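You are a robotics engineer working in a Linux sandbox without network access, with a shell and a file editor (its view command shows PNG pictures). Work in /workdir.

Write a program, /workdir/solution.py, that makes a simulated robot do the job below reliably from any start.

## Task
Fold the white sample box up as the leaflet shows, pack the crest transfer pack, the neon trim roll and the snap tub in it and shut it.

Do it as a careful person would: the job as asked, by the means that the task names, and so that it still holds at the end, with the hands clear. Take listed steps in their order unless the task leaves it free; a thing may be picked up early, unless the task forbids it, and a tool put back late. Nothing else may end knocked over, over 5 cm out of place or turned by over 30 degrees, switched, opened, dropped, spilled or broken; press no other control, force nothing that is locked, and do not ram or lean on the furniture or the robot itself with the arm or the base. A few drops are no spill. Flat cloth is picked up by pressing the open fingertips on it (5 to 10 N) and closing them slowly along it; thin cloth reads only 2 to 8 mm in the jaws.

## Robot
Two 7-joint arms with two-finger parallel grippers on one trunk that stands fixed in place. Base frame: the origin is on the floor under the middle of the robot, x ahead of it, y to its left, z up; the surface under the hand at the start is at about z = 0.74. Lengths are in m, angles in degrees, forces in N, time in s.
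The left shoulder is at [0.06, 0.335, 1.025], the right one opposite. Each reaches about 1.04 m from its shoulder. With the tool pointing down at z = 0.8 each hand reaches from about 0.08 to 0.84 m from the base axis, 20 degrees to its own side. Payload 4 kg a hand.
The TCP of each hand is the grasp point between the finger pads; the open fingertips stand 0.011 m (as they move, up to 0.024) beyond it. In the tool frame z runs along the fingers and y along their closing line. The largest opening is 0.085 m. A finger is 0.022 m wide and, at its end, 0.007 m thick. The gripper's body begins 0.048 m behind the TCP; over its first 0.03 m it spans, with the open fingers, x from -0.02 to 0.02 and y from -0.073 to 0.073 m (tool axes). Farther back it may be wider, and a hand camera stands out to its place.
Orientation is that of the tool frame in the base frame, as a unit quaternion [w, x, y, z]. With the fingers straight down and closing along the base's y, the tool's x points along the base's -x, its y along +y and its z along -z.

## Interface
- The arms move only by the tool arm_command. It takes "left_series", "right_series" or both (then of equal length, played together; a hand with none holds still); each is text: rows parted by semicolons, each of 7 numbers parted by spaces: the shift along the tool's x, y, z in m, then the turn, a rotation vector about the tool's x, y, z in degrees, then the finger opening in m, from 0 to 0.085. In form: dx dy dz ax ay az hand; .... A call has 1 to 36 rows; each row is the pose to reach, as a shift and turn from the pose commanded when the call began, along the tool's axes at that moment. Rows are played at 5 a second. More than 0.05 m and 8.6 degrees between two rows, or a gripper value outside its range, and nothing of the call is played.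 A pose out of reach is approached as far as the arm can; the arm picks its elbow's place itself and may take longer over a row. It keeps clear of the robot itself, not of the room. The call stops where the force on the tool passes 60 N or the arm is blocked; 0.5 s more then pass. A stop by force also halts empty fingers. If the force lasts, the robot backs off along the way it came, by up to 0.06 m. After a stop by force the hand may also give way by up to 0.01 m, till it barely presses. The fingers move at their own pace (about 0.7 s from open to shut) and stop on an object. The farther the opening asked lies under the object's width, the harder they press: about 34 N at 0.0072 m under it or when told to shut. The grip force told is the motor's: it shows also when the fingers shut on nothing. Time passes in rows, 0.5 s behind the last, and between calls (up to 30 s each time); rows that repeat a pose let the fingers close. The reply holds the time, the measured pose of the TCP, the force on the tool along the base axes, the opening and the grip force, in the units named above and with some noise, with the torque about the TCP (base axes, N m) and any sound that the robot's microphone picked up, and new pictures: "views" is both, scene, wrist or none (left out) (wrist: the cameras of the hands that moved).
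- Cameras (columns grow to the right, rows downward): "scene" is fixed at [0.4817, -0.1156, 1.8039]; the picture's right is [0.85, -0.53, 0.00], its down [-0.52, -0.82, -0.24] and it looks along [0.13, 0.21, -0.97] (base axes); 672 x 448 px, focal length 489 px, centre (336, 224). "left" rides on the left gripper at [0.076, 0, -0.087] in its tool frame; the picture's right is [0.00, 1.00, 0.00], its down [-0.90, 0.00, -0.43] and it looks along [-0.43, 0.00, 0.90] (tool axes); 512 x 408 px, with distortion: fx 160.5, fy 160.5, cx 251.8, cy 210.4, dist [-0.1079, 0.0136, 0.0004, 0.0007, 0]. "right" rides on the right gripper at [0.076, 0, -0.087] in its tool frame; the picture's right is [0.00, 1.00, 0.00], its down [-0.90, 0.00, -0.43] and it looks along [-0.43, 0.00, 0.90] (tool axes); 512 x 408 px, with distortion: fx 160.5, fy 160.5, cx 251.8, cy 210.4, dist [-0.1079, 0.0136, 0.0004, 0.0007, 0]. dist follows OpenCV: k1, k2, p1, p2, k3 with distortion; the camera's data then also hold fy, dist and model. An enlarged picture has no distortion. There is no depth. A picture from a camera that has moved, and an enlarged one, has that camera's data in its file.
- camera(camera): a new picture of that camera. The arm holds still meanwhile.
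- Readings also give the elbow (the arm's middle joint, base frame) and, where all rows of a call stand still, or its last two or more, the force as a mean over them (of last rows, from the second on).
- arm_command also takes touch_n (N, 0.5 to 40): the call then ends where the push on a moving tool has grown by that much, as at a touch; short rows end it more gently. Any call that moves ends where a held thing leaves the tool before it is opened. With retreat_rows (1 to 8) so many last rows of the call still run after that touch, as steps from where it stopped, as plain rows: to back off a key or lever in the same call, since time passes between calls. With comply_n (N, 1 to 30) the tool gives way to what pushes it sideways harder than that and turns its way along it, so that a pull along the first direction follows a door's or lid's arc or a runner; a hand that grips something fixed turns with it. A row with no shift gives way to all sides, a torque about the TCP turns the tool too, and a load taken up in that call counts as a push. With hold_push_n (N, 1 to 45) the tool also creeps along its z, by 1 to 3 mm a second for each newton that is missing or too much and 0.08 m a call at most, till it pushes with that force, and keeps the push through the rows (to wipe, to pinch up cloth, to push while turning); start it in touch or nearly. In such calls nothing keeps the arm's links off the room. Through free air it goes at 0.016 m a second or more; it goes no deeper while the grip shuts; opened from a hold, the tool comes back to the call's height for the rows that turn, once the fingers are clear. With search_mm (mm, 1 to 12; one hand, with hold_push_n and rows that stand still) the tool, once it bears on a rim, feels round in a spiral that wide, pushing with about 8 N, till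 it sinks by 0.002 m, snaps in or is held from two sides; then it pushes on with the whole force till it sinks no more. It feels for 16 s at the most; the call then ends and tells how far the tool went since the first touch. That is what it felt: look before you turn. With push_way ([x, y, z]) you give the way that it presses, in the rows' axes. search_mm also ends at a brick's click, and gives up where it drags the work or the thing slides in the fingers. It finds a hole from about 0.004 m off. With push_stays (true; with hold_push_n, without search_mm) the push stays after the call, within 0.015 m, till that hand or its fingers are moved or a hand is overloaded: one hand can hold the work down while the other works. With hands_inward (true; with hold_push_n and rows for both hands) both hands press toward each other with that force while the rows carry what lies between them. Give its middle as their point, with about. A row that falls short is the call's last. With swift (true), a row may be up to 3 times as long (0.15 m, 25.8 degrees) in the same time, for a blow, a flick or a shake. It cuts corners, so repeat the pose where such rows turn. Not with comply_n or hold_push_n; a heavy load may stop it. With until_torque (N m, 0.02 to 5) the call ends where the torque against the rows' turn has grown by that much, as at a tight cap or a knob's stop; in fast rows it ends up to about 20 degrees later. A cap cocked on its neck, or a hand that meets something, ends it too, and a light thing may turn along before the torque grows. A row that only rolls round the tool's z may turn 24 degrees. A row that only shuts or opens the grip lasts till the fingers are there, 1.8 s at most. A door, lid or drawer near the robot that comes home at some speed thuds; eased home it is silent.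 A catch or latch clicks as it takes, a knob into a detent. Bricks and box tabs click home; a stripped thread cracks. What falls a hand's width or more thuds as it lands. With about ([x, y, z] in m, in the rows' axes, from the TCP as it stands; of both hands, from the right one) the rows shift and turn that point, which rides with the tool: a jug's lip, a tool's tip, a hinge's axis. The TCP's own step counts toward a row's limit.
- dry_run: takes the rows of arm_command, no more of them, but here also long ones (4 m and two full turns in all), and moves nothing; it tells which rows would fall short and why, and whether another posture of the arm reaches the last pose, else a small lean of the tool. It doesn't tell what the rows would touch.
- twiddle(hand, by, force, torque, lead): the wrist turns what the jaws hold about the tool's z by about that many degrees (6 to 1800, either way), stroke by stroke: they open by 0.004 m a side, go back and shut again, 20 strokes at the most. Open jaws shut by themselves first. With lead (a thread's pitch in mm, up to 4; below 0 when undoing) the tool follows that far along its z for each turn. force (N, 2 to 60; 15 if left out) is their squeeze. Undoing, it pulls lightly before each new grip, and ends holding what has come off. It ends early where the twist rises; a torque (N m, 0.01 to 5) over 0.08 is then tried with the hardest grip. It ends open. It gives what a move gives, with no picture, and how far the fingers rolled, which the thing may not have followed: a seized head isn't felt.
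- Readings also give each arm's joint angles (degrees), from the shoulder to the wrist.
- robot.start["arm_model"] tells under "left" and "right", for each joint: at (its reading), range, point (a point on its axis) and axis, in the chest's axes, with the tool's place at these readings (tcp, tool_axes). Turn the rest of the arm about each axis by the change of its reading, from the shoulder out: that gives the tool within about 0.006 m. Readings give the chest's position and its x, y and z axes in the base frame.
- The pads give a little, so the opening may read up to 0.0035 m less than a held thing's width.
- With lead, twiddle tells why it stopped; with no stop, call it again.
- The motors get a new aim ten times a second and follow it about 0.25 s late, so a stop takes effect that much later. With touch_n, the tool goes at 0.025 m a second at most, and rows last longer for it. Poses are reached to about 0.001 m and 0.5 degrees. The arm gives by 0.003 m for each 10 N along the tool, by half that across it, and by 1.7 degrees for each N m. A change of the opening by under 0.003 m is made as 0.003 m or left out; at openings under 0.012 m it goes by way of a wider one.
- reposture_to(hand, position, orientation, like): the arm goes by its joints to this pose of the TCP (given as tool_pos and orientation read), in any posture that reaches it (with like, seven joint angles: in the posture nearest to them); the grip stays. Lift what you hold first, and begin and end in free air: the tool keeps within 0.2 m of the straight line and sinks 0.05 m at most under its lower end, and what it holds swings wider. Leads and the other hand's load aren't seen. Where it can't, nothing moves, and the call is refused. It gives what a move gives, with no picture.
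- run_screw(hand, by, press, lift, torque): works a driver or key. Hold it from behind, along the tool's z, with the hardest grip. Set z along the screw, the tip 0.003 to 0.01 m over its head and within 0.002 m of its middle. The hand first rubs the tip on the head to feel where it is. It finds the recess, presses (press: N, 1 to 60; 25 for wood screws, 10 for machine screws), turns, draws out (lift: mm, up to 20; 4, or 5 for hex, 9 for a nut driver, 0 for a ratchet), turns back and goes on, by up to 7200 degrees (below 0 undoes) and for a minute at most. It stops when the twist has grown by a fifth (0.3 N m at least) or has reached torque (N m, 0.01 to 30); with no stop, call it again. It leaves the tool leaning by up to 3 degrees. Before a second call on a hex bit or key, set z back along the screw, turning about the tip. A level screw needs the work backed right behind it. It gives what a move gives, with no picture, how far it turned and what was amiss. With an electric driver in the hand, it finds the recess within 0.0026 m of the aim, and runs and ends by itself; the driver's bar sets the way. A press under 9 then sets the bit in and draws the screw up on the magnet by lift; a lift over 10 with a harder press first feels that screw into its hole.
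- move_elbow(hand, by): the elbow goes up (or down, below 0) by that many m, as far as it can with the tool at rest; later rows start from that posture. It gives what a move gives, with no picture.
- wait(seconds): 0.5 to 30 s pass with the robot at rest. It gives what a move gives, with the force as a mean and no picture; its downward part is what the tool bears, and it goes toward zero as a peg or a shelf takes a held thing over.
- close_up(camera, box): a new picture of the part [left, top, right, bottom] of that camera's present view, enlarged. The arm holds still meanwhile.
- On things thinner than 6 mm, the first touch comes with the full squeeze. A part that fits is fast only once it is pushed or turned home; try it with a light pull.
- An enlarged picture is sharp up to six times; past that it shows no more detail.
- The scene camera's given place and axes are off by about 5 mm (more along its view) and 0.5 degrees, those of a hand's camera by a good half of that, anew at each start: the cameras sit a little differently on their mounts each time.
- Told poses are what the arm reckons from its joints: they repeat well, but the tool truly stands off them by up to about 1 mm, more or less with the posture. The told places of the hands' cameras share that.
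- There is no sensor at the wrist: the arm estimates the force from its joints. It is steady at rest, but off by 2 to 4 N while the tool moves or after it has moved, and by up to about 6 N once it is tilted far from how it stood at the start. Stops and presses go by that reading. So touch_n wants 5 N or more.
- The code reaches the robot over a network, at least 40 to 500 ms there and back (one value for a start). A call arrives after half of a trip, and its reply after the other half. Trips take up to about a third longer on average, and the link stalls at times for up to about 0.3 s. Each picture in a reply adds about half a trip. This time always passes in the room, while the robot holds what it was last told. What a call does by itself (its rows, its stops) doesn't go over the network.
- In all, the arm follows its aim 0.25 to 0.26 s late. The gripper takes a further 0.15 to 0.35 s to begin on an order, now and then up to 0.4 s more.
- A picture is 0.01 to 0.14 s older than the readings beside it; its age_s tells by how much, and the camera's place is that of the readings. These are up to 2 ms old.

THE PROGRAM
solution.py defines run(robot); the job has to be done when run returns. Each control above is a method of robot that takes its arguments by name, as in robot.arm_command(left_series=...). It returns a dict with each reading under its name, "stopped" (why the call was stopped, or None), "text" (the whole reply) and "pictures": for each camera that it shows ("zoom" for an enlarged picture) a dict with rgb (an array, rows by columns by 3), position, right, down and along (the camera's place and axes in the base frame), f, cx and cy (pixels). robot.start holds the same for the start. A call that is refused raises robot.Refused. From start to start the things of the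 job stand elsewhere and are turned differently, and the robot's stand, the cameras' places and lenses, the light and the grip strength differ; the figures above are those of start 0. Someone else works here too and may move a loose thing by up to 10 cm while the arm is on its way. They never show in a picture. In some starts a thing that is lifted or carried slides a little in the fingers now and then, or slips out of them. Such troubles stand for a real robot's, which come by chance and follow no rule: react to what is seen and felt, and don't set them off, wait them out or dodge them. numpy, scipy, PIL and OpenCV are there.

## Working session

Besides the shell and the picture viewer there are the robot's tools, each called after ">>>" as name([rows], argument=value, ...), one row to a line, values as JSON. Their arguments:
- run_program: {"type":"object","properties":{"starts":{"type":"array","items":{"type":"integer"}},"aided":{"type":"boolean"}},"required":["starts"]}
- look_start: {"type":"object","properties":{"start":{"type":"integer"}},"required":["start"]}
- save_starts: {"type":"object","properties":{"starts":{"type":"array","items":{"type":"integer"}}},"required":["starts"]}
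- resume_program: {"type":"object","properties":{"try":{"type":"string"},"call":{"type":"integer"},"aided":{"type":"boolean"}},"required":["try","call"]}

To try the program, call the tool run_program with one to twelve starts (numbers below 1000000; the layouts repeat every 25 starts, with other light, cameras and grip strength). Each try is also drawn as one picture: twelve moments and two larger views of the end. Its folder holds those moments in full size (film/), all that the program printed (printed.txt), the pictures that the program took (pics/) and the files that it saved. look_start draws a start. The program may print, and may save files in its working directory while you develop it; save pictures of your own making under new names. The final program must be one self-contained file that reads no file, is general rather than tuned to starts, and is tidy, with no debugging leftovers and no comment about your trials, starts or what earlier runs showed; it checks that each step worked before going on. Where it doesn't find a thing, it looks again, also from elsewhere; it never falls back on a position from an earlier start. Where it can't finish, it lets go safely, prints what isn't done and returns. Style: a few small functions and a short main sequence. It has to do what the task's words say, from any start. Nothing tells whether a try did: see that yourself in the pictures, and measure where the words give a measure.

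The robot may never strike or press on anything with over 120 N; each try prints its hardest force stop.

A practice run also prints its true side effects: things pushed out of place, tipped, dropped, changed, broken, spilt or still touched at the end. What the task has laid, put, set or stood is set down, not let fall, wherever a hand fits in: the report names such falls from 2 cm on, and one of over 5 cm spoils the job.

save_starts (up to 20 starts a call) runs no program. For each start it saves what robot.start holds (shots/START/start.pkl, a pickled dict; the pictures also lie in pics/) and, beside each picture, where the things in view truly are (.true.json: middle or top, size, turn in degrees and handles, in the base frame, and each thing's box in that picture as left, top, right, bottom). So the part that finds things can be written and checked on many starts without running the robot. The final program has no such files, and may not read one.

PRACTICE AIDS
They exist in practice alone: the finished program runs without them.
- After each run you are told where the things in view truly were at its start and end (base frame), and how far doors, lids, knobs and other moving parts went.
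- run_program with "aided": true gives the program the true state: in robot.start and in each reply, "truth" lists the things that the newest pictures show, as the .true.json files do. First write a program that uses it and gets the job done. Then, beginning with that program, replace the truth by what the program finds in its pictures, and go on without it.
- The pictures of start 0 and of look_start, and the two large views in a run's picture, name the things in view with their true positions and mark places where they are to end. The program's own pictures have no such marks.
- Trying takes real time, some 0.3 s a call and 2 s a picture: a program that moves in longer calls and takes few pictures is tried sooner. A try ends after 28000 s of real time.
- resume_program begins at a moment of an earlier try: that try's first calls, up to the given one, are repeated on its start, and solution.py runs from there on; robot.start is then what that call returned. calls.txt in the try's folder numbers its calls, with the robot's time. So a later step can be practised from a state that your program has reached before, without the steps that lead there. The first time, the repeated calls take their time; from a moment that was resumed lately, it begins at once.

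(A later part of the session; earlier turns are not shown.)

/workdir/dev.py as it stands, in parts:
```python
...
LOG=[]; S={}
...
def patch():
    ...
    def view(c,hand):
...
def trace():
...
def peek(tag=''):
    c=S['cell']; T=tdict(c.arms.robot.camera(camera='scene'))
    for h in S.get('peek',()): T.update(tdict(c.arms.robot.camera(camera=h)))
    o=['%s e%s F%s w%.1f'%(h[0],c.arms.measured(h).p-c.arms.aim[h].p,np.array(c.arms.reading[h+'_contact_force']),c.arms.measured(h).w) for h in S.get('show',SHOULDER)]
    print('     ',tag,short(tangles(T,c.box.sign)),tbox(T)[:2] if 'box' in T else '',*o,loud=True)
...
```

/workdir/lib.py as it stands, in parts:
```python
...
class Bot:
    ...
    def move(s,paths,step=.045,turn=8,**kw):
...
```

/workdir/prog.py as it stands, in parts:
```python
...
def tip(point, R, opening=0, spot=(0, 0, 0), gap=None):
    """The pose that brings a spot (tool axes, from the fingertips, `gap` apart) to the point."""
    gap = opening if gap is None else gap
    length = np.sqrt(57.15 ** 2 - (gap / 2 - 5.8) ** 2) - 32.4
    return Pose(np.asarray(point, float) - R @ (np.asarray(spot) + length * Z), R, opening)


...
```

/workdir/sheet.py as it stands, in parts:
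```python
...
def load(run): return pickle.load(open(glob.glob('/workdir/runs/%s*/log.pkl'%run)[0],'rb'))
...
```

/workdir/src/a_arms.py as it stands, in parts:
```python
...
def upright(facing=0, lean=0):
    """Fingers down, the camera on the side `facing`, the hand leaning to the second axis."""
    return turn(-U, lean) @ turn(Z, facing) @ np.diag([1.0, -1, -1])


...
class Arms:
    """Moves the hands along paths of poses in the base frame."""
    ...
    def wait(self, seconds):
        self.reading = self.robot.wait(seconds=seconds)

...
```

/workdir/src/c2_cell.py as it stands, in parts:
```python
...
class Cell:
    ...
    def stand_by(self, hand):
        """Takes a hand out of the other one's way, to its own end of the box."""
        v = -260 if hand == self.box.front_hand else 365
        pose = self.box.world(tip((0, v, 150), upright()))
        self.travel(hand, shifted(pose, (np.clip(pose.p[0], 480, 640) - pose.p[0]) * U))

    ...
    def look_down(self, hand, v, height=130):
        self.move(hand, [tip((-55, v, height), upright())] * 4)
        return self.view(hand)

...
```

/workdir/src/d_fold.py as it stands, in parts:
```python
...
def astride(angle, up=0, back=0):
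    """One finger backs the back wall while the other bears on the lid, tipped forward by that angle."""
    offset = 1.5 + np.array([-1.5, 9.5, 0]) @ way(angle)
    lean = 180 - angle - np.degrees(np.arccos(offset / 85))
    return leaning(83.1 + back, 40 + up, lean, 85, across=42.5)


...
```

```bash
cd /workdir && cat src/d_fold.py
```

```text
# ---------------------------------------------------------------- folding

def hold(cell, hand, pose, depth, approach=90):
    """Presses the shut fingertips down on the card and leaves them there."""
    cell.move(hand, [shifted(pose, approach * Z), shifted(pose, 9 * Z), pose])
    cell.arms.move({hand: [pressed(hand, cell.box.world(pose), depth)] * 2})


def unhold(cell, hand):
    now = cell.arms.measured(hand)._replace(w=0)
    cell.arms.move({hand: [shifted(now, 6 * Z), shifted(now, 90 * Z)]})


def release(cell):
    """Lets go of whatever the hands hold or press, and lifts them."""
    for hand in SHOULDER:
        here = cell.arms.measured(hand)
        here = here._replace(w=min(85, here.w + 14) if here.w > 1 else 0)
        cell.arms.aim[hand] = cell.arms.commanded[hand]
        cell.arms.move({hand: [here] * 5 + [shifted(here, 90 * Z)]}, step=20)


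def edge_arc(radius, angle, below=0):
    """Where a panel's outer face is at that radius: how far out from its hinge, and how high."""
    c, s = np.cos(np.radians(angle)), np.sin(np.radians(angle))
    return radius * c + 1.5 * s, 1.5 + radius * s - 1.5 * c - below


class Flange:
    """A panel that is raised by its free edge with the flat of both fingers."""

    def __init__(self, middle, out, along, width):
        self.middle, self.out, self.along, self.width = np.array([*middle, 0.0]), out, along, width
        self.facing = wrap(heading(out), 180) if out[0] else heading(out)

    def pose(self, out, height, yaw=0, roll=0):
        R = turn(np.cross(self.out, self.along), yaw) @ turn(np.cross(self.along, Z), roll) @ upright(self.facing)
        corner = upright(self.facing).T @ (-11 * self.out - 26.5 * self.along)
        return tip(self.middle + out * self.out - 26.5 * self.along + height * Z, R, 40, corner)


def lift_edge(cell, hand, flange, preload=6):
    """One finger presses on the edge and lifts it by friction; the other slips under and carries it up."""
    at, r = flange.pose, flange.width
    cell.move(hand, [at(r + 20, 90, 10), at(r + 20, 10, 10)] + [at(r + 20, -5, 10)] * 2)
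    cell.move(hand, [at(r + 9.2 - preload, -6, 10)] * 2, step=5)
    path = [at(r + 9.2 - preload, -6, 10, roll) for roll in (3, 5, 7, 7)]
    path += [at(r + 9.2 * k - preload, -6, 10 * k, 7) for k in (0.5, 0, -0.3, -0.3)]
    for angle in np.arange(390 / r, 81, 195 / r):
        k = np.clip((80 - angle) / 40, 0, 1)
        path.append(at(*edge_arc(r - 1.5 - k * (preload - 1.5), angle, 9), -3 * k, 7 * k))
    path += [at(*edge_arc(r, angle, 12)) for angle in (70, 60, 50, 40, 30)]
    cell.move(hand, path + [at(r + 5, edge_arc(r, 30, 12)[1])])


def crease(cell, hand, flange, angle, dwell):
    """Folds a raised panel past where it is to stand, since the card springs back."""
    at, r = flange.pose, flange.width
    up = [at(*edge_arc(r, a, 12)) for a in range(30, 90, 6)]
    over = [at(*edge_arc(r - 11, a)) for a in np.linspace(90, angle, 8)]
    cell.move(hand, up + over + over[-1:])
    cell.arms.wait(dwell)
    cell.move(hand, over[::-2] + [at(2, r - 9), at(35, r - 9), at(35, 90)])


def fold(cell, hand, name, flange, angle, enough, dwell=7):
    for preload in (6, 7, 8, 6, 9, 7):
        lift_edge(cell, hand, flange, preload)
        crease(cell, hand, flange, angle, dwell)
        if cell.inspect(hand, flange.middle[1], name) >= enough:
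            return
    raise Failed(f'the {name} does not stay up')


def sweep_ear(cell, hand, side, end, angle):
    """Swings an ear in round its upright hinge with the shut fingers."""
    def at(a, height=10):
        ear = np.array([side, end, 0]) * way(90 + a)
        face = np.array([side, end, 0]) * way(a)
        R = upright(-side * end * (180 - angle) * np.clip((a - 30) / 90, 0, 1))
        x, y = abs(face @ R[:, :2])
        clear = 1.5 + max(11 * x + 6.5 * y, 8 * x + 14 * y)
        return tip(np.array([90 * side, 78.2 * end, height]) + 43 * ear + clear * face, R)
    approach = [shifted(at(-35, height), 15 * side * U) for height in (90, 90, 10)]
    cell.move(hand, approach + [at(a) for a in np.linspace(-27, angle, 16)] + [at(angle)])
    cell.arms.wait(7)
    cell.move(hand, [at(a) for a in np.linspace(angle, 65, 5)[1:]] + [at(65, 90)])


def fold_ear(cell, hand, side, end):
    name = f"{'far' if side > 0 else 'near'} {'back' if end > 0 else 'front'} ear"
    for angle in (148, 155, 160):
        sweep_ear(cell, hand, side, end, angle)
        if cell.inspect(hand, 145 * end, name) >= 65:
            return
    raise Failed(f'the {name} does not stay in')


def fold_sides(cell):
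    box = cell.box
    hold(cell, box.lid_hand, tip((0, 35, 3), upright(0, 30)), 20)
    cell.inspect(box.front_hand, -60)
    for name, side, angle in (('far side', 1, 161), ('near side', -1, 157)):
        fold(cell, box.front_hand, name, Flange((86.5 * side, -15), side * U, -V, 48.5), angle, 65)


def fold_ears(cell):
    box = cell.box
    for side in (1, -1):
        fold_ear(cell, box.front_hand, side, -1)
    unhold(cell, box.lid_hand)
    cell.move(box.lid_hand, [tip((0, 170, 130), upright())])
    hold(cell, box.front_hand, tip((0, -30, 3), upright(0, -30)), 16)
    cell.inspect(box.lid_hand, 120)
    for side in (1, -1):
        fold_ear(cell, box.lid_hand, side, 1)
    unhold(cell, box.front_hand)
    cell.stand_by(box.front_hand)


def jaw(v, height, lean=0, opening=50, gap=None):
    """A pose of the open hand, given by the tip of the finger that is nearer the lid."""
    return leaning(v, height, lean, opening, (gap or opening) / 2, gap=gap)


def on_inner_wall(angle):
    """One fingertip on the inner wall, rolled over by that angle, the other backing the front wall.

    The tip rides round with the card: dragged toward its fellow, it would curl.
    """
    radius, lean = (np.interp(angle, (90, 120, 132, 149, 156), at) for at in ((39, 39, 39, 43, 46), (-28, -25, -22, -10, 0)))
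    v, height, _ = (-74.8, 48.6, 0) + radius * way(90 - angle) + 1.5 * way(180 - angle)
    return jaw(v, height, lean, (v + 83.1) / np.cos(np.radians(lean)))


def square_sides(cell, hand):
    """On sides that lean out the ears stand too high for the front wall to roll over them."""
    push = [(122, 90), (122, 35), (108, 35), (101, 35)] + [(96, 35)] * 3 + [(104, 35), (115, 38), (115, 90)]
    cell.move(hand, [tip((side * u, -35, z), upright()) for side in (1, -1) for u, z in push])


def raise_front_strip(cell, hand):
    for preload in (5, 6, 4, 7, 5, 6):
        lift_edge(cell, hand, Flange((0, -81.6), -V, U, 101.4), preload)
        cell.move(hand, [tip((0, -205, 110), upright(-90), 40)])
        if cell.crease_angle(hand, -210, 'front wall') > 20:
            return
        cell.inspect(hand, -110)
    raise Failed('the front wall does not come up')


def stand_front_wall(cell, hand):
    """A fingertip pushes the raised strip upright and on over the ears, then takes a new footing on it."""
    over = [(-80, 82, -5), (-66, 77, -12), (-54, 68, -20), (-44, 58, -25), (-42, 47, -28), (-41, 62, -28)]
    cell.move(hand, [jaw(-205, 120), jaw(-205, 22)])
    cell.move(hand, [jaw(*p) for p in ((-187, 24), (-175, 37), (-163, 50), (-143, 66), (-118, 77), (-94, 82))], step=12)
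    cell.move(hand, [jaw(*p) for p in over], step=5)


def restand_front_wall(cell, hand):
    """The outer finger stands up a wall that has been rolled over once and has sprung back."""
    cell.move(hand, [jaw(-90, 130, -35, 75), jaw(-90, 82, -35, 75)])
    cell.move(hand, [jaw(-45, 80, -35, 75), jaw(-22, 76, -35, 75), jaw(-31, 73, -32, 62)], step=6)


def roll_front_wall(cell, hand):
    """Rolls the inner wall down and squeezes it against the front wall. Returns whether they have met."""
    cell.move(hand, [jaw(-39, 70, -28), jaw(-36.5, 58, -28)], step=5)
    cell.move(hand, [on_inner_wall(a) for a in np.linspace(90, 156, 12)] + [on_inner_wall(156)] * 2, step=2)
    cell.move(hand, [jaw(-66, 6, 0, 0, 17)] * 4 + [jaw(-72, 7, 0, 0, 10)] + [jaw(-74, 7, 0, 0, 10)] * 4)
    for v in (-78, -80, -80, -82):
        if cell.arms.measured(hand).w > 11:
            cell.move(hand, [jaw(v, 9, -2, 0, 10)] * 15)
    return 7.5 < cell.arms.measured(hand).w <= 11


def seat_tabs(cell):
    """The other hand presses on the rolled wall; the tabs drop into their slots as the squeeze is eased."""
    front, back = cell.box.front_hand, cell.box.lid_hand
    cell.move(front, [jaw(-73.5, 7, 0, 0, 10)] * 2)
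    unhold(cell, back)
    middle = cell.box.local(cell.arms.measured(front).p)[1]
    top = shifted(leaning(middle + 2, 53.5, 50, across=6.5), -54 * U)
    cell.move(back, [shifted(top, (0, 60, 60))])
    hold(cell, back, top, 12, approach=9)
    cell.arms.heard = ''
    for _ in range(3):
        cell.move(front, [jaw(-72, 7, 0, 14)] * 7)
        if 'click' in cell.arms.heard:
            break
        cell.move(front, [jaw(-73.5, 7, 0, 0, 10)] * 7)
    cell.move(front, [jaw(-66, 7, 0, 24)] * 5 + [jaw(-66, 85, 0, 24)], step=15)
    cell.move(back, [shifted(top, 6 * Z), shifted(top, (0, 80, 70)), tip((0, 100, 130), upright(0, 20))])
    cell.move(front, [tip((0, -77, 85), upright())] * 4)
    hold(cell, front, tip((0, -77, 51), upright()), 21, approach=9)
    cell.arms.wait(2)
    return 'click' in cell.arms.heard


def lock_front_wall(cell):
    box, hand = cell.box, cell.box.front_hand
    holder = tip((0, 58, 3), upright(0, 35))
    hold(cell, box.lid_hand, holder, 20)
    cell.inspect(hand, -110)
    square_sides(cell, hand)
    raise_front_strip(cell, hand)
    stand = stand_front_wall
    for _ in range(4):
        with suppress(Failed):
            stand(cell, hand)
            stand = restand_front_wall
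            if roll_front_wall(cell, hand) and seat_tabs(cell):
                unhold(cell, hand)
                box.lock()
                return cell.stand_by(box.lid_hand)
        release(cell)
        box.angles.update({'front wall': 52, 'wall top': 45, 'inner wall': 60})
        cell.inspect(box.lid_hand, 200)
        hold(cell, box.lid_hand, holder, 20)
    raise Failed('the tabs of the front wall do not lock')


def fold_lid_edges(cell):
    """The wings are creased to stand square. The flap is left springy: it holds the lid shut."""
    box, hand = cell.box, cell.box.lid_hand
    cell.inspect(hand, 225)
    cell.move(box.front_hand, [tip((0, 100, 110), upright(0, -30))])
    hold(cell, box.front_hand, tip((0, 175, 3), upright(0, -30)), 22)
    cell.inspect(hand, 240)
    for name, side in (('far wing', 1), ('near wing', -1)):
        fold(cell, hand, name, Flange((82 * side, 225), side * U, V, 40.5), 162, 82)
    fold(cell, hand, 'flap', Flange((0, 282.6), V, U, 39.4), 100, 35, dwell=0.5)
    unhold(cell, box.front_hand)
    cell.move(box.front_hand, [tip((0, -60, 130), upright())])


# ---------------------------------------------------------------- the lid

def leaning(v, height, lean, opening=0, across=0, behind=0, gap=None):
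    """A pose in the box's middle plane, of the spot `across` toward the lid and `behind` the tips."""
    return tip((0, v, height), upright(0, lean), opening, (0, -across, -behind), gap)


def hold_tray(cell):
    """The front hand presses on the front wall, lying low so that the lid can come down over it."""
    hand, pose = cell.box.front_hand, leaning(-79, 51, -58, across=-6.5)
    cell.move(hand, [shifted(pose, (0, -90, 70)), shifted(pose, (0, -30, 12))])
    hold(cell, hand, pose, 10, approach=9)


def behind_lid(angle, out=0):
    """The side of the shut fingers under the lid's front edge, wall and lid raised as one."""
    v, height, _ = 81.6 * U + 1.5 * V + 201 * way(angle)
    return leaning(v + out, height, 50 - max(0, angle - 25) / 2, across=-13.5, behind=21)


def on_lid(angle):
    """The shut fingertips on the outside of the lid, which is tipped forward by that angle."""
    v, height, _ = 81.6 * U + 49.5 * V + 125 * way(90 + angle) + 1.5 * way(angle)
    return leaning(v, height, 20, across=-6.5)


def astride(angle, up=0, back=0):
    """One finger backs the back wall while the other bears on the lid, tipped forward by that angle."""
    offset = 1.5 + np.array([-1.5, 9.5, 0]) @ way(angle)
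    lean = 180 - angle - np.degrees(np.arccos(offset / 85))
    return leaning(83.1 + back, 40 + up, lean, 85, across=42.5)


def pull_lid_up(cell, hand):
    """Lifts the lid by its flap, far enough for a finger to get under it."""
    def at(share, opening, up=22):
        lean = 25 - 62 * share
        v, height, _ = 81.6 * U + 1.5 * V + 48 * way(50 * share) + 153 * way(64 * share) + up * way(90 - lean)
        return leaning(v, height, lean, opening, gap=3)
    cell.move(hand, [at(0, 40, 90), at(0, 40)] + [at(0, 0)] * 5)
    if cell.arms.measured(hand).w > 1:
        cell.move(hand, [at(k, 0) for k in np.linspace(0, 1, 13)[1:]] + [at(1, 0)] * 15)
        cell.move(hand, [at(k, 0) for k in (0.9, 0.8, 0.7, 0.6, 0.5)] + [at(0.5, 40)] * 5 + [at(0.5, 40, 80)])
    else:
        cell.move(hand, [at(0, 40)] * 5 + [at(0, 40, 90)])


def stand_lid(cell, hand, start):
    """Gets behind the lid and pushes it upright."""
    cell.move(hand, [leaning(365, 150, 30), behind_lid(start, 45), behind_lid(start, 5)])
    cell.move(hand, [behind_lid(a) for a in np.arange(start, 95, 4.8)] + [on_lid(10)])


def raise_lid(cell):
    box, hand = cell.box, cell.box.lid_hand
    for _ in range(3):
        cell.inspect(box.front_hand, -20)
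        hold_tray(cell)
        pull_lid_up(cell, hand)
        stand_lid(cell, hand, 12)
        cell.arms.wait(2)
        cell.move(hand, [behind_lid(a) for a in range(90, 30, -10)] + [leaning(365, 150, 30)])
        unhold(cell, box.front_hand)
        box.angles['lid'] = 4
        if cell.inspect(box.front_hand, -10, 'back wall', 170) > 30:
            return
    raise Failed('the lid does not come up')


def tuck_flap(cell):
    """One hand brings the lid down while the other pushes the flap in behind the front wall."""
    front, back = cell.box.front_hand, cell.box.lid_hand

    def pusher(v, height):
        return leaning(v, height, -42, across=6.5)
    cell.move(back, [on_lid(a) for a in (20, 30, 45, 55, 63, 63, 50, 35, 20, 10)], step=15)
    cell.move(back, [astride(45, 70, 70)] * 4 + [astride(45, 0, 30), astride(50, 0, 8), astride(63)], step=20)
    cell.move(front, [leaning(-79, 56, -58, across=-6.5), leaning(-115, 58, -58, across=-6.5), pusher(-112, 100)])
    cell.move(back, [astride(68)], step=10)
    cell.move(front, [pusher(*p) for p in ((-93, 90), (-83, 82), (-73, 77), (-65, 76))], step=4)
    for angle, v, height in ((72, -65, 68), (76, -65, 64), (79, -66, 64), (81, -68, 64)):
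        cell.move_both([pusher(v, height)], [astride(angle)], step=4)
    cell.move(front, [pusher(-85, 64), leaning(-170, 110, -42)])
    cell.move(back, [astride(a) for a in (84, 87, 89, 91, 92)] + [astride(92, -2)] * 2, step=5)
    cell.arms.wait(8)
    cell.move(back, [astride(92, 0, 3), astride(92, 30, 8), astride(92, 120, 20)], step=15)
```

```bash
cd /workdir && cat src/e_items.py src/f_main.py; cat dev.py; cat sol_dev.py; cat build.sh
```

```text
# ---------------------------------------------------------------- the three things

Grasp = namedtuple('Grasp', 'hand R width lean')
GRIP_HEIGHT = 7


def nearer_hand(point):
    return 'left' if point[1] > 0 else 'right'


def lean_back(facing, lean):
    return turn(way(facing + 90), -lean) @ upright(facing)


def survey(cell, hand, x, y):
    """Looks over one side of the table and notes the things seen there."""
    cell.travel(hand, tip((x, np.sign(SHOULDER[hand][1]) * y, TABLE + 240), lean_back(0, 25)))
    view = cell.view(hand)
    for thing in THINGS:
        place = thing not in cell.packed and find_thing(view, thing)
        if place:
            cell.places[thing] = place
    return view


def search(cell, thing):
    """Looks for a thing from several places, first on the side where it was."""
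    last = cell.places.pop(thing, None)
    first = nearer_hand(last.p) if last else 'left'
    for hand in sorted(SHOULDER, key=lambda h: h != first):
        for x, y in ((600, 300), (680, 420), (540, 130), (700, 150)):
            survey(cell, hand, x, y)
            if thing in cell.places:
                return cell.stand_by(hand)
        cell.stand_by(hand)
    raise Failed(f'the {thing.name} is not to be seen')


def plan_grasp(thing, place):
    """Across the narrow side and upright if the arm reaches; else leaning back about the closing line."""
    hand = nearer_hand(place.p)
    out = outward(hand, place.p)
    ways = [(place.yaw, thing.width), (place.yaw + 90, thing.length)]
    if thing.width == thing.length:
        ways = [(heading(out), thing.width)]
    for (facing, width), lean in product(ways, range(0, 36, 5)):
        facing = heading(out) + wrap(facing - heading(out), 180)
        if np.linalg.norm(out - WRIST * np.sin(np.radians(lean)) * way(facing)) < REACH:
            return Grasp(hand, lean_back(facing, lean), width, lean)
    raise Failed(f'the {thing.name} is out of reach')


def jaws(grasp, point, height, spare):
    """The fingers round a thing that stands at the point, lifted by `height`, `spare` wider than it."""
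    low = GRIP_HEIGHT + 11 * np.sin(np.radians(grasp.lean))
    return tip(point + (low + height) * Z, grasp.R, min(85, grasp.width + spare), gap=grasp.width)


def close_in(cell, thing):
    """Brings a hand over a thing and looks again, until the thing is where the hand expects it."""
    for _ in range(6):
        if thing not in cell.places:
            search(cell, thing)
        place = cell.places[thing]
        grasp = plan_grasp(thing, place)
        hover = jaws(grasp, place.p, thing.height + 25, 28)
        if np.linalg.norm(hover.p - cell.arms.aim[grasp.hand].p) < 60:
            cell.arms.move({grasp.hand: [hover] * 3})
        else:
            cell.travel(grasp.hand, hover)
        seen = find_thing(cell.view(grasp.hand), thing)
        if seen is None:
            search(cell, thing)
            continue
        cell.places[thing] = seen
        if np.linalg.norm(seen.p - place.p) < 3 and abs(wrap(seen.yaw - place.yaw, 180)) < 3:
            return grasp
    raise Failed(f'the {thing.name} does not keep still')


def holding(cell, hand):
    return cell.arms.reading[hand + '_grip_force'] > 5


def pick(cell, thing):
    """Takes hold of a thing. Returns the grasp, or None with the hand open above the place."""
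    grasp = close_in(cell, thing)
    hand, point = grasp.hand, cell.places[thing].p
    cell.arms.move({hand: [jaws(grasp, point, thing.height + 8, 28)]})
    if not cell.arms.move({hand: [jaws(grasp, point, 0, 28)]}, touch_n=8):
        cell.arms.move({hand: [jaws(grasp, point, 0, -4)] * 6})
        if holding(cell, hand):
            return grasp
    let_go(cell, hand, 85)
    return None


def let_go(cell, hand, opening):
    here = cell.arms.aim[hand]._replace(w=min(85, opening))
    cell.arms.move({hand: [here] * 5 + [shifted(here, 60 * Z)]}, step=20)


def deliver(cell, thing, grasp, route, R, height):
    """Carries the held thing along the route at that height and sets it down at its end."""
    hand, start, end = grasp.hand, cell.places[thing].p, route[-1]
    turned = grasp._replace(R=R)
    path = [jaws(grasp, start, height, -4)]
    path += [jaws(turned, point, height + TABLE - point[2], -4) for point in route]
    path += [jaws(turned, end, 14, -4)]
    lost = cell.arms.move({hand: path}, step=30, carrying=True) or not holding(cell, hand)
    if not lost:
        cell.arms.move({hand: [jaws(turned, end, -1, -4)]}, step=3, carrying=True, touch_n=6)
    let_go(cell, hand, grasp.width + 7)
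    cell.places[thing] = Place(cell.arms.aim[hand].p * (1, 1, 0) + TABLE * Z, heading(cell.arms.aim[hand].R[:, 0]))
    return not lost


def in_the_way(box, thing, point):
    """Whether a thing stands where the blank will lie or the hands will work."""
    u, v, _ = box.local(point)
    radius = thing.width / 2 if thing.width == thing.length else np.hypot(thing.width, thing.length) / 2
    return any(abs(u) < half + radius and low - radius < v < high + radius
               for half, low, high in ((185, -150, 290), (95, -235, 375)))


def parking_place(cell, thing, boxes):
    """The nearest free place within easy reach."""
    here = cell.places[thing].p
    others = [place.p for other, place in cell.places.items() if other != thing]
    spots = [np.array([x, y, TABLE]) for x in np.arange(cell.table_edge + 80, 740, 15) for y in range(-470, 471, 15)]
    spots = [p for p in spots if np.linalg.norm(outward(nearer_hand(here), p)) < REACH - 25
             and not any(in_the_way(box, thing, p) for box in boxes)
             and all(np.linalg.norm(p - other) > 105 for other in others)]
    if not spots:
        raise Failed(f'there is no room to put the {thing.name} aside')
    return min(spots, key=lambda p: np.linalg.norm(p - here))


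def park(cell, thing, grasp, boxes):
    deliver(cell, thing, grasp, [parking_place(cell, thing, boxes)], grasp.R, 36)


def clear_space(cell, goal):
    """Puts aside whatever stands where the box is to be folded."""
    for thing in THINGS:
        for _ in range(4):
            if thing not in cell.places:
                search(cell, thing)
            if not in_the_way(goal, thing, cell.places[thing].p):
                break
            grasp = pick(cell, thing)
            if grasp:
                park(cell, thing, grasp, [cell.box, goal])
                cell.stand_by(close_in(cell, thing).hand)
        else:
            raise Failed(f'the {thing.name} could not be put aside')


def is_packed(box, thing, place):
    u, v, _ = box.local(place.p)
    return np.hypot(u - thing.spot[0], v - thing.spot[1]) < 12


def pack(cell, thing):
    box = cell.box
    for _ in range(6):
        grasp = pick(cell, thing)
        if grasp and (grasp.lean or grasp.width != thing.width):
            park(cell, thing, grasp, [box])
        elif grasp:
            behind = box.local(cell.places[thing].p)[1] > 60
            route = [(155, 340, 0), (152, 95, 0), (115, 50, 0)] * bool(behind) + [(*thing.spot, 3)]
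            R = box.world(tip(Z, upright(-90))).R
            arrived = deliver(cell, thing, grasp, box.point(route), R, 58)
            seen = find_thing(cell.view(grasp.hand), thing, 3)
            cell.stand_by(grasp.hand)
            if arrived and seen and is_packed(box, thing, seen):
                cell.places[thing] = seen
                return cell.packed.append(thing)
            search(cell, thing)
    raise Failed(f'the {thing.name} could not be packed')


# ---------------------------------------------------------------- the whole job

def survey_table(cell):
    for hand, shoulder in SHOULDER.items():
        cell.arms.reposture(hand, Pose(np.array([500, 0.9 * shoulder[1], TABLE + 260]), upright(), 85))
    for x, y in ((600, 240), (540, 150), (680, 150)):
        views = [survey(cell, hand, x, y) for hand in SHOULDER]
        cell.box, cell.table_edge = find_blank(views), find_table_edge(views)
        if cell.box:
            return withdraw(cell)
    raise Failed('the flat box is not to be seen')


def calibrate(cell, hand, v):
    """Looks at the blank with the hand turned three ways, to learn how its camera sits."""
    for _ in range(3):
        point = cell.box.point((0, v, 150))
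        point[0] = min(point[0], 620)
        views, origins = [], []
        for facing in (-90, 0, 90):
            cell.arms.move({hand: [tip(point, upright(facing))] * 4})
            views.append(cell.view(hand))
            observe_box(cell.box, views[-1], [])
            origins.append(cell.box.origin)
        if np.ptp(origins, axis=0).max() < 15 and fit_box(cell.box, views, PANELS, mount_too=True) > 150:
            cell.mounts[hand] = views[0].mount
            return cell.stand_by(hand)
    raise Failed(f'the {hand} camera does not show the flat box clearly')


def calibrate_cameras(cell):
    calibrate(cell, cell.box.front_hand, -40)
    calibrate(cell, cell.box.lid_hand, 130)


def folding_place(cell):
    """Square to the table's edge, the near side overhanging, where the fewest things are in the way."""
    sign = cell.box.sign
    boxes = [Box((cell.table_edge + 95, -sign * y), 0, sign) for y in (55, 65, 45, 75, 35, 80, 30)]
    return min(boxes, key=lambda box: sum(in_the_way(box, thing, at.p) for thing, at in cell.places.items()))


def drag_blank(cell, goal):
    """The hands press on two corners of the blank and pull it along; it lags, so they go a little too far."""
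    box = cell.box

    def finger(hand, share, height):
        spot, depth = ((78, -80, 3), 10) if hand == box.front_hand else ((74, 275, 3), 6)
        out = outward(hand, box.point(spot))
        lean = np.degrees(np.arcsin(np.clip((np.linalg.norm(out) - REACH) / WRIST, 0.35, 0.6)))
        at = Box(box.origin + share * (goal.origin - box.origin), box.yaw * (1 - share), box.sign)
        pose = tip(at.point(spot) + height * Z, lean_back(heading(out), lean), spot=(-11, 0, 0))
        return pose if height else pressed(hand, pose, depth)

    def follow(stages, step=45):
        cell.arms.move({hand: [finger(hand, *stage) for stage in stages] for hand in SHOULDER}, step)
    for hand in SHOULDER:
        cell.travel(hand, finger(hand, 0, 107))
    follow([(0, 9)])
    follow([(0, 0)] * 2, step=6)
    follow([(share, 0) for share in np.linspace(0, 1.25, 7)[1:]], step=15)
    follow([(1.25, 7), (1.25, 107)])
    box.origin, box.yaw = goal.origin, goal.yaw


def place_blank(cell):
    goal = folding_place(cell)
    clear_space(cell, goal)
    for _ in range(8):
        cell.inspect(cell.box.front_hand, -60)
        du, dv, _ = cell.box.origin - goal.origin
        if abs(du) < 6 and abs(dv) < 10 and abs(cell.box.yaw) < 2.5:
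            return cell.stand_by(cell.box.front_hand)
        drag_blank(cell, goal)
    raise Failed('the blank could not be brought within reach')


def pack_all(cell):
    withdraw(cell)
    for thing in THINGS:
        pack(cell, thing)


def lid_is_shut(cell):
    """Seen from the front, the lid lies level between the walls and none of the things shows."""
    box = deepcopy(cell.box)
    box.angles.update({'back wall': 88, 'lid': 93})
    box.fixed = box.fixed + ['back wall']
    box.hidden = [name for name in PANELS if name not in ('wall top', 'far side', 'near side', 'lid')]
    view = cell.look_down(box.front_hand, -190)
    observe_box(box, view, ['lid'])
    cell.box.origin, cell.box.yaw = box.origin, box.yaw
    return box.angles['lid'] > 86 and seen_share(box, view, 'lid') > 0.75


def shut_lid(cell):
    box = cell.box
    start = cell.inspect(box.front_hand, -10, 'back wall', 170) - 2
    box.angles.update({'back wall': 70, 'lid': 40})
    for _ in range(3):
        hold_tray(cell)
        stand_lid(cell, box.lid_hand, start)
        tuck_flap(cell)
        cell.stand_by(box.lid_hand)
        cell.arms.wait(5)
        if lid_is_shut(cell):
            return
    raise Failed('the lid does not stay shut')


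def withdraw(cell):
    for hand in SHOULDER:
        cell.stand_by(hand)


def give_up(cell):
    """Opens the fingers and lifts the hands clear."""
    for hand in SHOULDER:
        here = cell.arms.measured(hand)
        cell.arms.aim[hand] = here._replace(w=cell.arms.aim[hand].w)
        let_go(cell, hand, here.w + 12 * holding(cell, hand))
    if cell.box:
        withdraw(cell)


STEPS = {survey_table: 'find the box',
         calibrate_cameras: 'measure the cameras',
         place_blank: 'bring the blank within reach',
         fold_sides: 'fold the sides up',
         fold_ears: 'turn the ears in',
         lock_front_wall: 'roll the front wall over and lock it',
         fold_lid_edges: 'fold the wings and the flap',
         raise_lid: 'raise the lid',
         pack_all: 'pack the three things',
         shut_lid: 'shut the lid',
         withdraw: 'take the hands away'}


def run(robot):
    cell = Cell(robot)
    for index, step in enumerate(STEPS):
        try:
            step(cell)
        except (Failed, robot.Refused) as trouble:
            print(f"Stopped: {trouble}. Not done: {'; '.join(list(STEPS.values())[index:])}.")
            with suppress(Failed, robot.Refused):
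                give_up(cell)
            return
    print('The box is folded, packed and shut.')
"""Aided harness: truth instead of vision, with logging."""
import sys,pickle,glob,traceback,numpy as np
import prog as P
from prog import *
np.set_printoptions(precision=1,suppress=True,linewidth=170)
LOG=[]; S={}
say=print
def print(*a,loud=False):
    with open('detail.txt','a') as f: say(*a,file=f)
    if loud or S.get('loud'): say(*a)
def tdict(r): return {t['name'].replace('white sample box','').strip() or 'box':t for t in r.get('truth',[])}
def tangles(T,sign):
    m={'left':'near','right':'far'} if sign>0 else {'left':'far','right':'near'}
    A={}
    for k,t in T.items():
        if 'now' in t:
            w=k.replace('lid wing','wing').replace('lid flap','flap').split(); w[0]=m.get(w[0],w[0]); A[' '.join(w)]=t['now']
    return A
def short(A): return ' '.join('%s=%.0f'%(k if k in('lid','flap') else ''.join(x[0] for x in k.split()) + ('g' if 'wing' in k else ''),A[k]) for k in P.PANELS if k in A and abs(A[k])>.5)
def tbox(T):
    t=T['box']; c=1000*np.array(t['centre']); yaw=t['yaw']; sign=1 if abs(wrap(yaw))<90 else -1
    return c,wrap(yaw,180),sign
def patch():
    ob,ft,fb=P.observe_box,P.find_thing,P.find_blank
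    def view(c,hand):
        c.arms.resync(hand)
        r=c.arms.robot.camera(camera=hand); T=tdict(r)
        if 'truth' in r: T={**tdict(c.arms.robot.camera(camera='scene')),**T}
        v=View(r['pictures'][hand],c.mounts[hand],c.whites.get(hand)); c.whites[hand]=v.white; v.T=T
        v.entry=dict(stage=S['stage'],hand=hand,time=c.arms.reading['time'],pic=r['pictures'][hand],T=T,names=None,mount=c.mounts[hand],white=v.white,prior=deepcopy(c.box))
        LOG.append(v.entry)
        for th in THINGS:
            if th.name in T:
                p=1000*np.array(T[th.name]['centre']); q=S.get(th.name)
                if q is not None and np.linalg.norm(p-q)>4: print('   TRUE MOVE',th.name,q,'->',p,'tilt',T[th.name]['tilt'])
                S[th.name]=p
        return v
    def observe(box,v,names,*a,**k):
        v.entry.update(names=list(names),prior=deepcopy(box)); n=ob(box,v,names,*a,**k); v.entry['result']=deepcopy(box)
        o='   seen t=%.0f %s n=%s %.1f,%.1f,%.1f'%(v.entry['time'],v.entry['hand'][0],n,*box.origin[:2],box.yaw)
        if 'box' in v.T:
            c,yaw,sign=tbox(v.T); A=tangles(v.T,sign)
            o+=' err %.1f,%.1f,%.1f '%(*(box.origin-c)[:2],box.yaw-yaw)+' '.join('%s%s %.0f/%.0f'%('*'*(k in names),''.join(w[0] for w in k.split())+'g'*('wing' in k),box.angles[k],A[k]) for k in PANELS if k in A and (k in names or abs(box.angles[k]-A[k])>5 and 'ear' not in k))
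        else: o+=' '+' '.join('%s=%.0f'%(k,box.angles[k]) for k in names)
        print(o); return n
    def thing(v,th,*a,**k):
        p=ft(v,th,*a,**k); t=v.T.get(th.name)
        if p is not None: print('   %s t=%.0f'%(th.name.split()[-1],v.entry['time']),p.p[:2],'%.0f'%p.yaw,*(('err',p.p[:2]-1000*np.array(t['centre'][:2]),'%.0f'%wrap(p.yaw-t['yaw']-90,180)*(th.width!=th.length)) if t else ()))
        return p
    Cell.view=view; P.observe_box=observe; P.find_thing=thing
def trace():
    play=Arms.play
    def logged(s,hands,rows,options):
        done,st=play(s,hands,rows,options)
        o=[]
        for h in SHOULDER:
            m=s.measured(h); e=m.p-s.aim[h].p; F=np.array(s.reading[h+'_contact_force'])
            if np.linalg.norm(e)>3 or np.linalg.norm(F)>7 or S.get('verbose'): o.append('%s e%s F%s w%.1f'%(h[0],e,F,m.w))
        heard=[l for l in s.reading['text'].split('\n') if l.startswith('heard') or 'out of reach' in l]
        fr=[f.name for f in traceback.extract_stack() if f.filename.endswith('prog.py') and f.name not in('move','play','travel')][-1:]
        open('trace.txt','a').write('t=%.1f %s %s %s %s\n'%(s.reading['time'],fr,' | '.join(o),st or '',heard or ''))
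        if st or heard: print('   t=%.1f'%s.reading['time'],fr,(st or '')[:70],heard or '')
        return done,st
    Arms.play=logged
    rs=Arms.resync
    def resync(s,h):
        a=s.aim[h]; rs(s,h)
        if s.aim[h] is not a: print('   RESYNC t=%.0f'%s.reading['time'],h,s.aim[h].p-a.p,'%.1f'%angle_between(a,s.aim[h]))
    Arms.resync=resync
def save(cell,name):
    r=cell.arms.robot; cell.arms.robot=None; rd=cell.arms.reading; cell.arms.reading={k:v for k,v in rd.items() if k!='pictures'}
    pickle.dump(cell,open('state_%s.pkl'%name,'wb')); cell.arms.robot=r; cell.arms.reading=rd
def run_steps(robot,src=None,first=None,last=None):
    names=[f.__name__ for f in P.STEPS]
    if src:
        cell=pickle.load(open(glob.glob('/workdir/runs/%s*/state_%s.pkl'%(src,first))[0],'rb')); cell.arms.robot=robot; cell.arms.reading=robot.start
    else: cell=Cell(robot)
    S['cell']=cell
    try:
        for f in list(P.STEPS)[names.index(first) if first else 0:names.index(last)+1 if last else None]:
            S['stage']=f.__name__; print('==',f.__name__,'t=%.1f'%cell.arms.reading['time']); save(cell,f.__name__)
            f(cell)
        print('DONE t=%.0f'%cell.arms.reading['time'],loud=True)
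    except Exception as e: print('FAILED t=%.0f'%cell.arms.reading['time'],[f.name+':%d'%f.lineno for f in traceback.extract_tb(e.__traceback__)][1:],repr(e)[:200],loud=True)
    finally: pickle.dump(LOG,open('log.pkl','wb'))
    return cell
def peek(tag=''):
    c=S['cell']; T=tdict(c.arms.robot.camera(camera='scene'))
    for h in S.get('peek',()): T.update(tdict(c.arms.robot.camera(camera=h)))
    o=['%s e%s F%s w%.1f'%(h[0],c.arms.measured(h).p-c.arms.aim[h].p,np.array(c.arms.reading[h+'_contact_force']),c.arms.measured(h).w) for h in S.get('show',SHOULDER)]
    print('     ',tag,short(tangles(T,c.box.sign)),tbox(T)[:2] if 'box' in T else '',*o,loud=True)
def stepwise(*callers):
    """play the paths of these functions pose by pose and print the truth"""
    move=Cell.move
    def slow(s,hand,path,**o):
        if traceback.extract_stack()[-2].name not in callers: return move(s,hand,path,**o)
        i=0
        while i<len(path):
            j=i+1
            while j<len(path) and path[j] is path[i]: j+=1
            move(s,hand,path[i:j],**o); S['show']=[hand]; peek(path[i].p[1:]); i=j
    Cell.move=slow
def after(*callers):
    """print the truth after each move of these functions"""
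    move=Cell.move
    def told(s,hand,path,**o):
        move(s,hand,path,**o)
        if traceback.extract_stack()[-2].name in callers: S['show']=[hand]; peek(path[-1].p[1:])
    Cell.move=told
import sys; sys.path.insert(0,'/workdir')
from dev import *
def run(robot):
    patch(); trace(); run_steps(robot)
#!/bin/bash
cd /workdir; cat src/a_arms.py src/b_box.py src/c_vision.py src/c2_cell.py src/d_fold.py src/e_items.py src/f_main.py > prog.py; python3 -c "import prog"
```

```bash
cd /workdir && ls runs | tail -30; ls -la runs/047_start8 runs/053_start4; cat ov.py; cat off.py; cat callno.py; cat ed.py; tail -30 runs/047_start8/calls.txt | cut -c1-150
```

```text
043_start19
044_start19
045_start19
046_start0
046_start13
046_start19
047_start1
047_start10
047_start15
047_start2
047_start3
047_start8
048_start19
049_start10
050_start10
051_start10
052_start10
053_start13
053_start4
053_start6
054_start6
055_start6
056_start10
057_start10
058_start10
059_start10
060_start10
061_start10
062_start10
063_start10
runs/047_start8:
total 30432
drwxr-xr-x  2 agent agent     4096 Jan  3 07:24 .
drwxr-xr-x 76 agent agent     4096 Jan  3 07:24 ..
-rw-r--r--  1 agent agent     6868 Jan  1  1970 calls.txt
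-rw-r--r--  1 agent agent     3656 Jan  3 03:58 detail.txt
-rw-r--r--  1 agent agent  1358262 Jan  1  1970 film.png
-rw-r--r--  1 agent agent 29667889 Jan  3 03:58 log.pkl
-rw-r--r--  1 agent agent       11 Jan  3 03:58 printed.txt
-rw-r--r--  1 agent agent      115 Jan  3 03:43 solution.py
-rw-r--r--  1 agent agent     6837 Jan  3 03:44 state_calibrate_cameras.pkl
-rw-r--r--  1 agent agent     6844 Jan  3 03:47 state_fold_ears.pkl
-rw-r--r--  1 agent agent     6937 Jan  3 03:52 state_fold_lid_edges.pkl
-rw-r--r--  1 agent agent     6876 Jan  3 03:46 state_fold_sides.pkl
-rw-r--r--  1 agent agent     6910 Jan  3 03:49 state_lock_front_wall.pkl
-rw-r--r--  1 agent agent     6934 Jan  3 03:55 state_pack_all.pkl
-rw-r--r--  1 agent agent     6830 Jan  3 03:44 state_place_blank.pkl
-rw-r--r--  1 agent agent     6798 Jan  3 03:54 state_raise_lid.pkl
-rw-r--r--  1 agent agent     6778 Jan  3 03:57 state_shut_lid.pkl
-rw-r--r--  1 agent agent     7246 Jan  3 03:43 state_survey_table.pkl
-rw-r--r--  1 agent agent     6938 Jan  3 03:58 state_withdraw.pkl
-rw-r--r--  1 agent agent     9845 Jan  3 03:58 trace.txt

runs/053_start4:
total 1472
drwxr-xr-x  2 agent agent    4096 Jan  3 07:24 .
drwxr-xr-x 76 agent agent    4096 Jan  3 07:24 ..
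-rw-r--r--  1 agent agent    5935 Jan  1  1970 calls.txt
-rw-r--r--  1 agent agent 1431248 Jan  1  1970 film.png
-rw-r--r--  1 agent agent      82 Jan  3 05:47 printed.txt
-rw-r--r--  1 agent agent   52739 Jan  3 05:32 solution.py
# overlay of the fitted model on logged views: ov.py RUN "idx" [cols] [true]
import sys,cv2,copy
from sheet import load,sheet
import prog as P
from prog import *
from dev import tbox,tangles
def overlay(v,box,crop=(60,560,130,900)):
    im=cv2.resize(v.picture['rgb'],None,fx=2,fy=2,interpolation=cv2.INTER_CUBIC)
    e=edges_in(v,box,[n for n in PANELS if n not in box.hidden])
    for q in v.project(box.point(e.points)):
        if np.all(abs(q)<2000): cv2.circle(im,tuple(((q*2+.5)*8).round().astype(int)),7,(255,0,0),-1,cv2.LINE_AA,3)
    return im[crop[0]:crop[1],crop[2]:crop[3]]
if __name__=='__main__':
    ims=[];lab=[]
    for spec in sys.argv[1].split(','):
        run,i=spec.split(':'); e=load(run)[int(i)]; v=View(e['pic'],e['mount'],e['white'])
        ims.append(overlay(v,e['result']) if 'result' in e else cv2.resize(v.picture['rgb'],None,fx=2,fy=2)[60:560,130:900]); lab.append(spec)
    sheet(ims,lab,int(sys.argv[2]) if len(sys.argv)>2 else 2,float(sys.argv[3]) if len(sys.argv)>3 else 1)
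# views from a run folder's pics (no log)
import json,cv2,glob,numpy as np
from prog import *
def pic(run,name):
    p=glob.glob('/workdir/runs/%s*/pics/%s'%(run,name+'.json'))[0][:-5]
    c=json.load(open(p+'.json')); c={k:np.array(v) if isinstance(v,list) else v for k,v in c.items()}; c['rgb']=np.ascontiguousarray(cv2.imread(p+'.png')[:,:,::-1]); return c
import sys,glob,re
run,step=sys.argv[1:3]
d=glob.glob(f'/workdir/runs/{run}*')[0]
t=float(re.search(r'== %s t=([\d.]+)'%step,open(d+'/detail.txt').read()).group(1))
L=open(d+'/calls.txt').read().split('\n')
print(d,t)
for l in L:
    m=re.findall(r'[\d.]+',l)
    if len(m)>1 and abs(float(m[1])-t)<4: print(l[:100])
def sub(path, old, new, n=1):
    path='/workdir/'+path
    s=open(path).read(); assert s.count(old)==n,(path,old,s.count(old)); open(path,'w').write(s.replace(old,new))
def cut(path, a, b, new):
    path='/workdir/'+path
    s=open(path).read(); i=s.index(a); j=s.index(b,i+1) if b else len(s); open(path,'w').write(s[:i]+new+s[j:])
288 592.2 s camera
289 596.7 s arm_command
290 599.1 s arm_command
291 599.1 s camera
292 599.2 s camera
293 602.3 s arm_command
294 603.6 s arm_command
295 604.6 s arm_command
296 607.0 s arm_command
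297 610.4 s arm_command
298 615.3 s arm_command
299 619.1 s arm_command
300 620.7 s arm_command
301 622.2 s arm_command
302 626.0 s arm_command
303 626.9 s arm_command
304 627.7 s arm_command
305 628.5 s arm_command
306 629.4 s arm_command
307 630.7 s arm_command
308 632.7 s arm_command
309 641.3 s wait
310 644.0 s arm_command
311 647.6 s arm_command
312 653.1 s wait
313 655.5 s arm_command
314 655.6 s camera
315 655.7 s camera
316 658.9 s arm_command
317 661.5 s arm_command
```

View /workdir/start0/pics/000_scene.png

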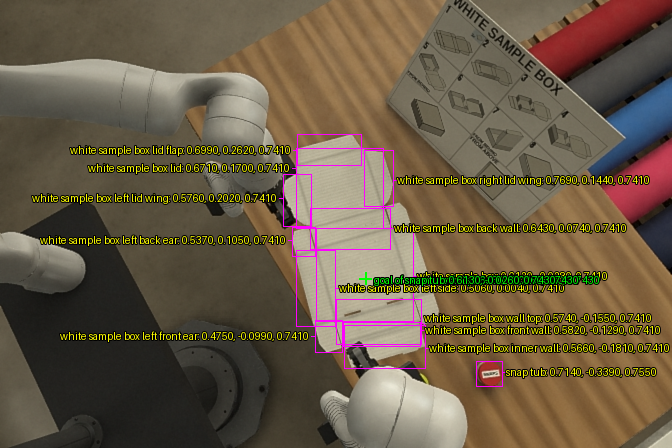

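```bash
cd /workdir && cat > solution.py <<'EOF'
import sys; sys.path.insert(0,'/workdir')
from dev import *
def run(robot):
    patch(); trace(); S['stage']='x'
    cell=pickle.load(open('/workdir/runs/047_start8/state_shut_lid.pkl','rb')); cell.arms=Arms(robot); S['cell']=cell
    box=cell.box; front,back=box.front_hand,box.lid_hand
    def looks(tag):
        cell.move(back,[tip((0,230,150),upright(0,30))])
        for v,h,lean,facing in ((230,60,30,0),(200,40,45,0),(170,60,45,90)):
            cell.move(back,[tip((-55*(facing==0),v,h),upright(facing,lean))]*4); cell.view(back)
        cell.move(back,[tip((0,230,150),upright(0,30))])
        cell.stand_by(back)
        cell.look_down(front,-190); cell.look_down(front,-60); cell.stand_by(front); peek(tag)
    cell.move(back,[astride(83),astride(83,0,3),astride(83,30,8),astride(83,120,20)],step=15)
    cell.stand_by(front)
    looks('ajar')
    cell.move(back,[astride(70,70,70)]*4+[astride(70,0,30),astride(72,0,8),astride(75)],step=20)
    cell.move(back,[astride(a) for a in (78,81,84,86,87)],step=5)
    cell.move(back,[astride(87,0,3),astride(87,30,8),astride(87,120,20)],step=15)
    looks('nearly')
    cell.move(back,[astride(70,70,70)]*4+[astride(70,0,30),astride(72,0,8),astride(75)],step=20)
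    cell.move(back, [astride(a) for a in (78,81,84, 87, 89, 91, 92)] + [astride(92, -2)] * 2, step=5)
    cell.arms.wait(8)
    cell.move(back, [astride(92, 0, 3), astride(92, 30, 8), astride(92, 120, 20)], step=15)
    looks('shut')
    pickle.dump(LOG,open('log.pkl','wb'))
EOF
cat sheet.py
```

```text
import sys,pickle,glob,cv2,numpy as np
import dev
def load(run): return pickle.load(open(glob.glob('/workdir/runs/%s*/log.pkl'%run)[0],'rb'))
def sheet(imgs,labels,cols,scale,out='view/m0.png'):
    ims=[]
    for im,l in zip(imgs,labels):
        im=cv2.resize(np.ascontiguousarray(im[:,:,::-1]),None,fx=scale,fy=scale,interpolation=cv2.INTER_AREA if scale<1 else cv2.INTER_CUBIC)
        cv2.putText(im,l,(3,13),0,0.45,(0,255,255),1); ims.append(im)
    h=max(i.shape[0] for i in ims); w=max(i.shape[1] for i in ims)
    S=np.zeros((h*((len(ims)+cols-1)//cols),w*cols,3),np.uint8)
    for k,i in enumerate(ims): S[k//cols*h:k//cols*h+i.shape[0],k%cols*w:k%cols*w+i.shape[1]]=i
    cv2.imwrite(out,S)
if __name__=='__main__':
    L=load(sys.argv[1]); idx=eval(sys.argv[2]) if len(sys.argv)>2 else range(len(L))
    sheet([L[i]['pic']['rgb'] for i in idx],['%d %s %s %s'%(i,L[i]['stage'],L[i]['hand'][0],L[i]['names']) for i in idx],int(sys.argv[3]) if len(sys.argv)>3 else 5,float(sys.argv[4]) if len(sys.argv)>4 else .6)
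```

>>> resume_program(try="runs/047_start8", call=307, aided=true)

```text
start 8: the program ran to its end; ended at 733 s after 69 calls; force stops 0; side effects: none; picture: runs/064_start8/film.png
truly, at the start (base frame, m): white sample box middle [0.666, 0.034, 0.741], turned 8.0 degrees; crest transfer pack middle [0.814, 0.363, 0.751], turned -126.0 degrees; white sample box inside top [0.666, 0.036, 0.743], turned 8.0 degrees; neon trim roll middle [0.779, -0.227, 0.752], turned 66.0 degrees; snap tub middle [0.548, -0.215, 0.755], turned 140.0 degrees; white sample box left front ear middle [0.571, -0.087, 0.741], turned to -0.0 degrees (shut 90.0, open 0.0); white sample box inner wall middle [0.688, -0.124, 0.741], turned to 0.0 degrees (shut 90.0, open 0.0); white sample box wall top middle [0.684, -0.098, 0.741], turned to -0.0 degrees (shut 90.0, open 0.0); white sample box left lid wing middle [0.538, 0.228, 0.741], turned to 0.0 degrees (shut 90.0, open 0.0); white sample box front wall middle [0.68, -0.071, 0.741], turned to -0.0 degrees (shut 90.0, open 0.0); white sample box left side middle [0.556, 0.019, 0.741], turned to 0.0 degrees (shut 90.0, open 0.0); white sample box left back ear middle [0.542, 0.123, 0.741], turned to 0.0 degrees (shut 90.0, open 0.0); white sample box lid middle [0.638, 0.239, 0.741], turned to 0.0 degrees (shut 90.0, open 0.0); white sample box lid flap middle [0.625, 0.334, 0.741], turned to 0.0 degrees (shut 90.0, open 0.0); white sample box back wall middle [0.652, 0.139, 0.741], turned to -0.0 degrees (shut 90.0, open 0.0); white sample box right front ear middle [0.79, -0.057, 0.741], turned to -0.0 degrees (shut 90.0, open 0.0)
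truly, at the end (base frame, m): white sample box middle [0.553, -0.057, 0.741], turned 0.0 degrees; white sample box inside top [0.553, -0.056, 0.743], turned 0.0 degrees; white sample box wall top middle [0.553, -0.136, 0.79], turned to 89.9 degrees (shut 90.0, open 0.0); white sample box front wall middle [0.553, -0.139, 0.766], turned to 89.4 degrees (shut 90.0, open 0.0); white sample box inner wall middle [0.553, -0.132, 0.766], turned to 89.3 degrees (shut 90.0, open 0.0); white sample box lid middle [0.553, -0.05, 0.786], turned to 94.8 degrees (shut 90.0, open 0.0); white sample box right side middle [0.64, -0.057, 0.766], turned to 89.6 degrees (shut 90.0, open 0.0); white sample box left side middle [0.466, -0.057, 0.766], turned to 89.6 degrees (shut 90.0, open 0.0); white sample box right lid wing middle [0.635, -0.053, 0.768], turned to 91.1 degrees (shut 90.0, open 0.0); white sample box left lid wing middle [0.472, -0.053, 0.768], turned to 91.9 degrees (shut 90.0, open 0.0); white sample box back wall middle [0.553, 0.025, 0.766], turned to 87.5 degrees (shut 90.0, open 0.0); white sample box right back ear middle [0.613, 0.021, 0.766], turned to 89.4 degrees (shut 90.0, open 0.0)
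truly, parts that move: white sample box left front ear turns from 90 (shut) to 0 (open) degrees: -0 at the start, -30.2 to 154.3 on the way, 89.6 at the end; white sample box inner wall turns from 90 (shut) to 0 (open) degrees: 0 at the start, -1.2 to 109.5 on the way, 89.3 at the end; white sample box wall top turns from 90 (shut) to 0 (open) degrees: -0 at the start, -0 to 96.1 on the way, 89.9 at the end; white sample box left lid wing turns from 90 (shut) to 0 (open) degrees: 0 at the start, 0 to 156.1 on the way, 91.9 at the end; white sample box front wall turns from 90 (shut) to 0 (open) degrees: -0 at the start, -0 to 91 on the way, 89.4 at the end; white sample box left side turns from 90 (shut) to 0 (open) degrees: 0 at the start, -0.1 to 147.3 on the way, 89.6 at the end; white sample box left back ear turns from 90 (shut) to 0 (open) degrees: 0 at the start, -30.2 to 151.1 on the way, 89.3 at the end; white sample box lid turns from 90 (shut) to 0 (open) degrees: 0 at the start, 0 to 94.8 on the way, 94.8 at the end
      ajar fw=89 wt=90 iw=89 bw=87 lid=86 flap=91 fs=89 fwg=91 ns=89 nwg=92  l e[-0.4 -1.  -1. ] F[ 0.1  0.9 -0.3] w0.0 r e[-0.1 -0.2  0. ] F[-1.8  0.  -1.7] w0.0
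      nearly fw=89 wt=90 iw=89 bw=87 lid=90 flap=89 fs=89 fwg=91 ns=89 nwg=92  l e[ 0.2 -0.9 -0.4] F[-1.   1.2  0.5] w0.0 r e[ 0.3  0.2 -0.4] F[ 0.3  0.5 -0.6] w0.0
      shut fw=89 wt=90 iw=89 bw=88 lid=95 flap=85 fs=90 fwg=91 ns=90 nwg=92  l e[ 0.3  0.  -0.2] F[-1.   0.2 -0.6] w0.0 r e[ 0.3 -0.5 -0.6] F[-0.7  0.6 -1.7] w0.0
```

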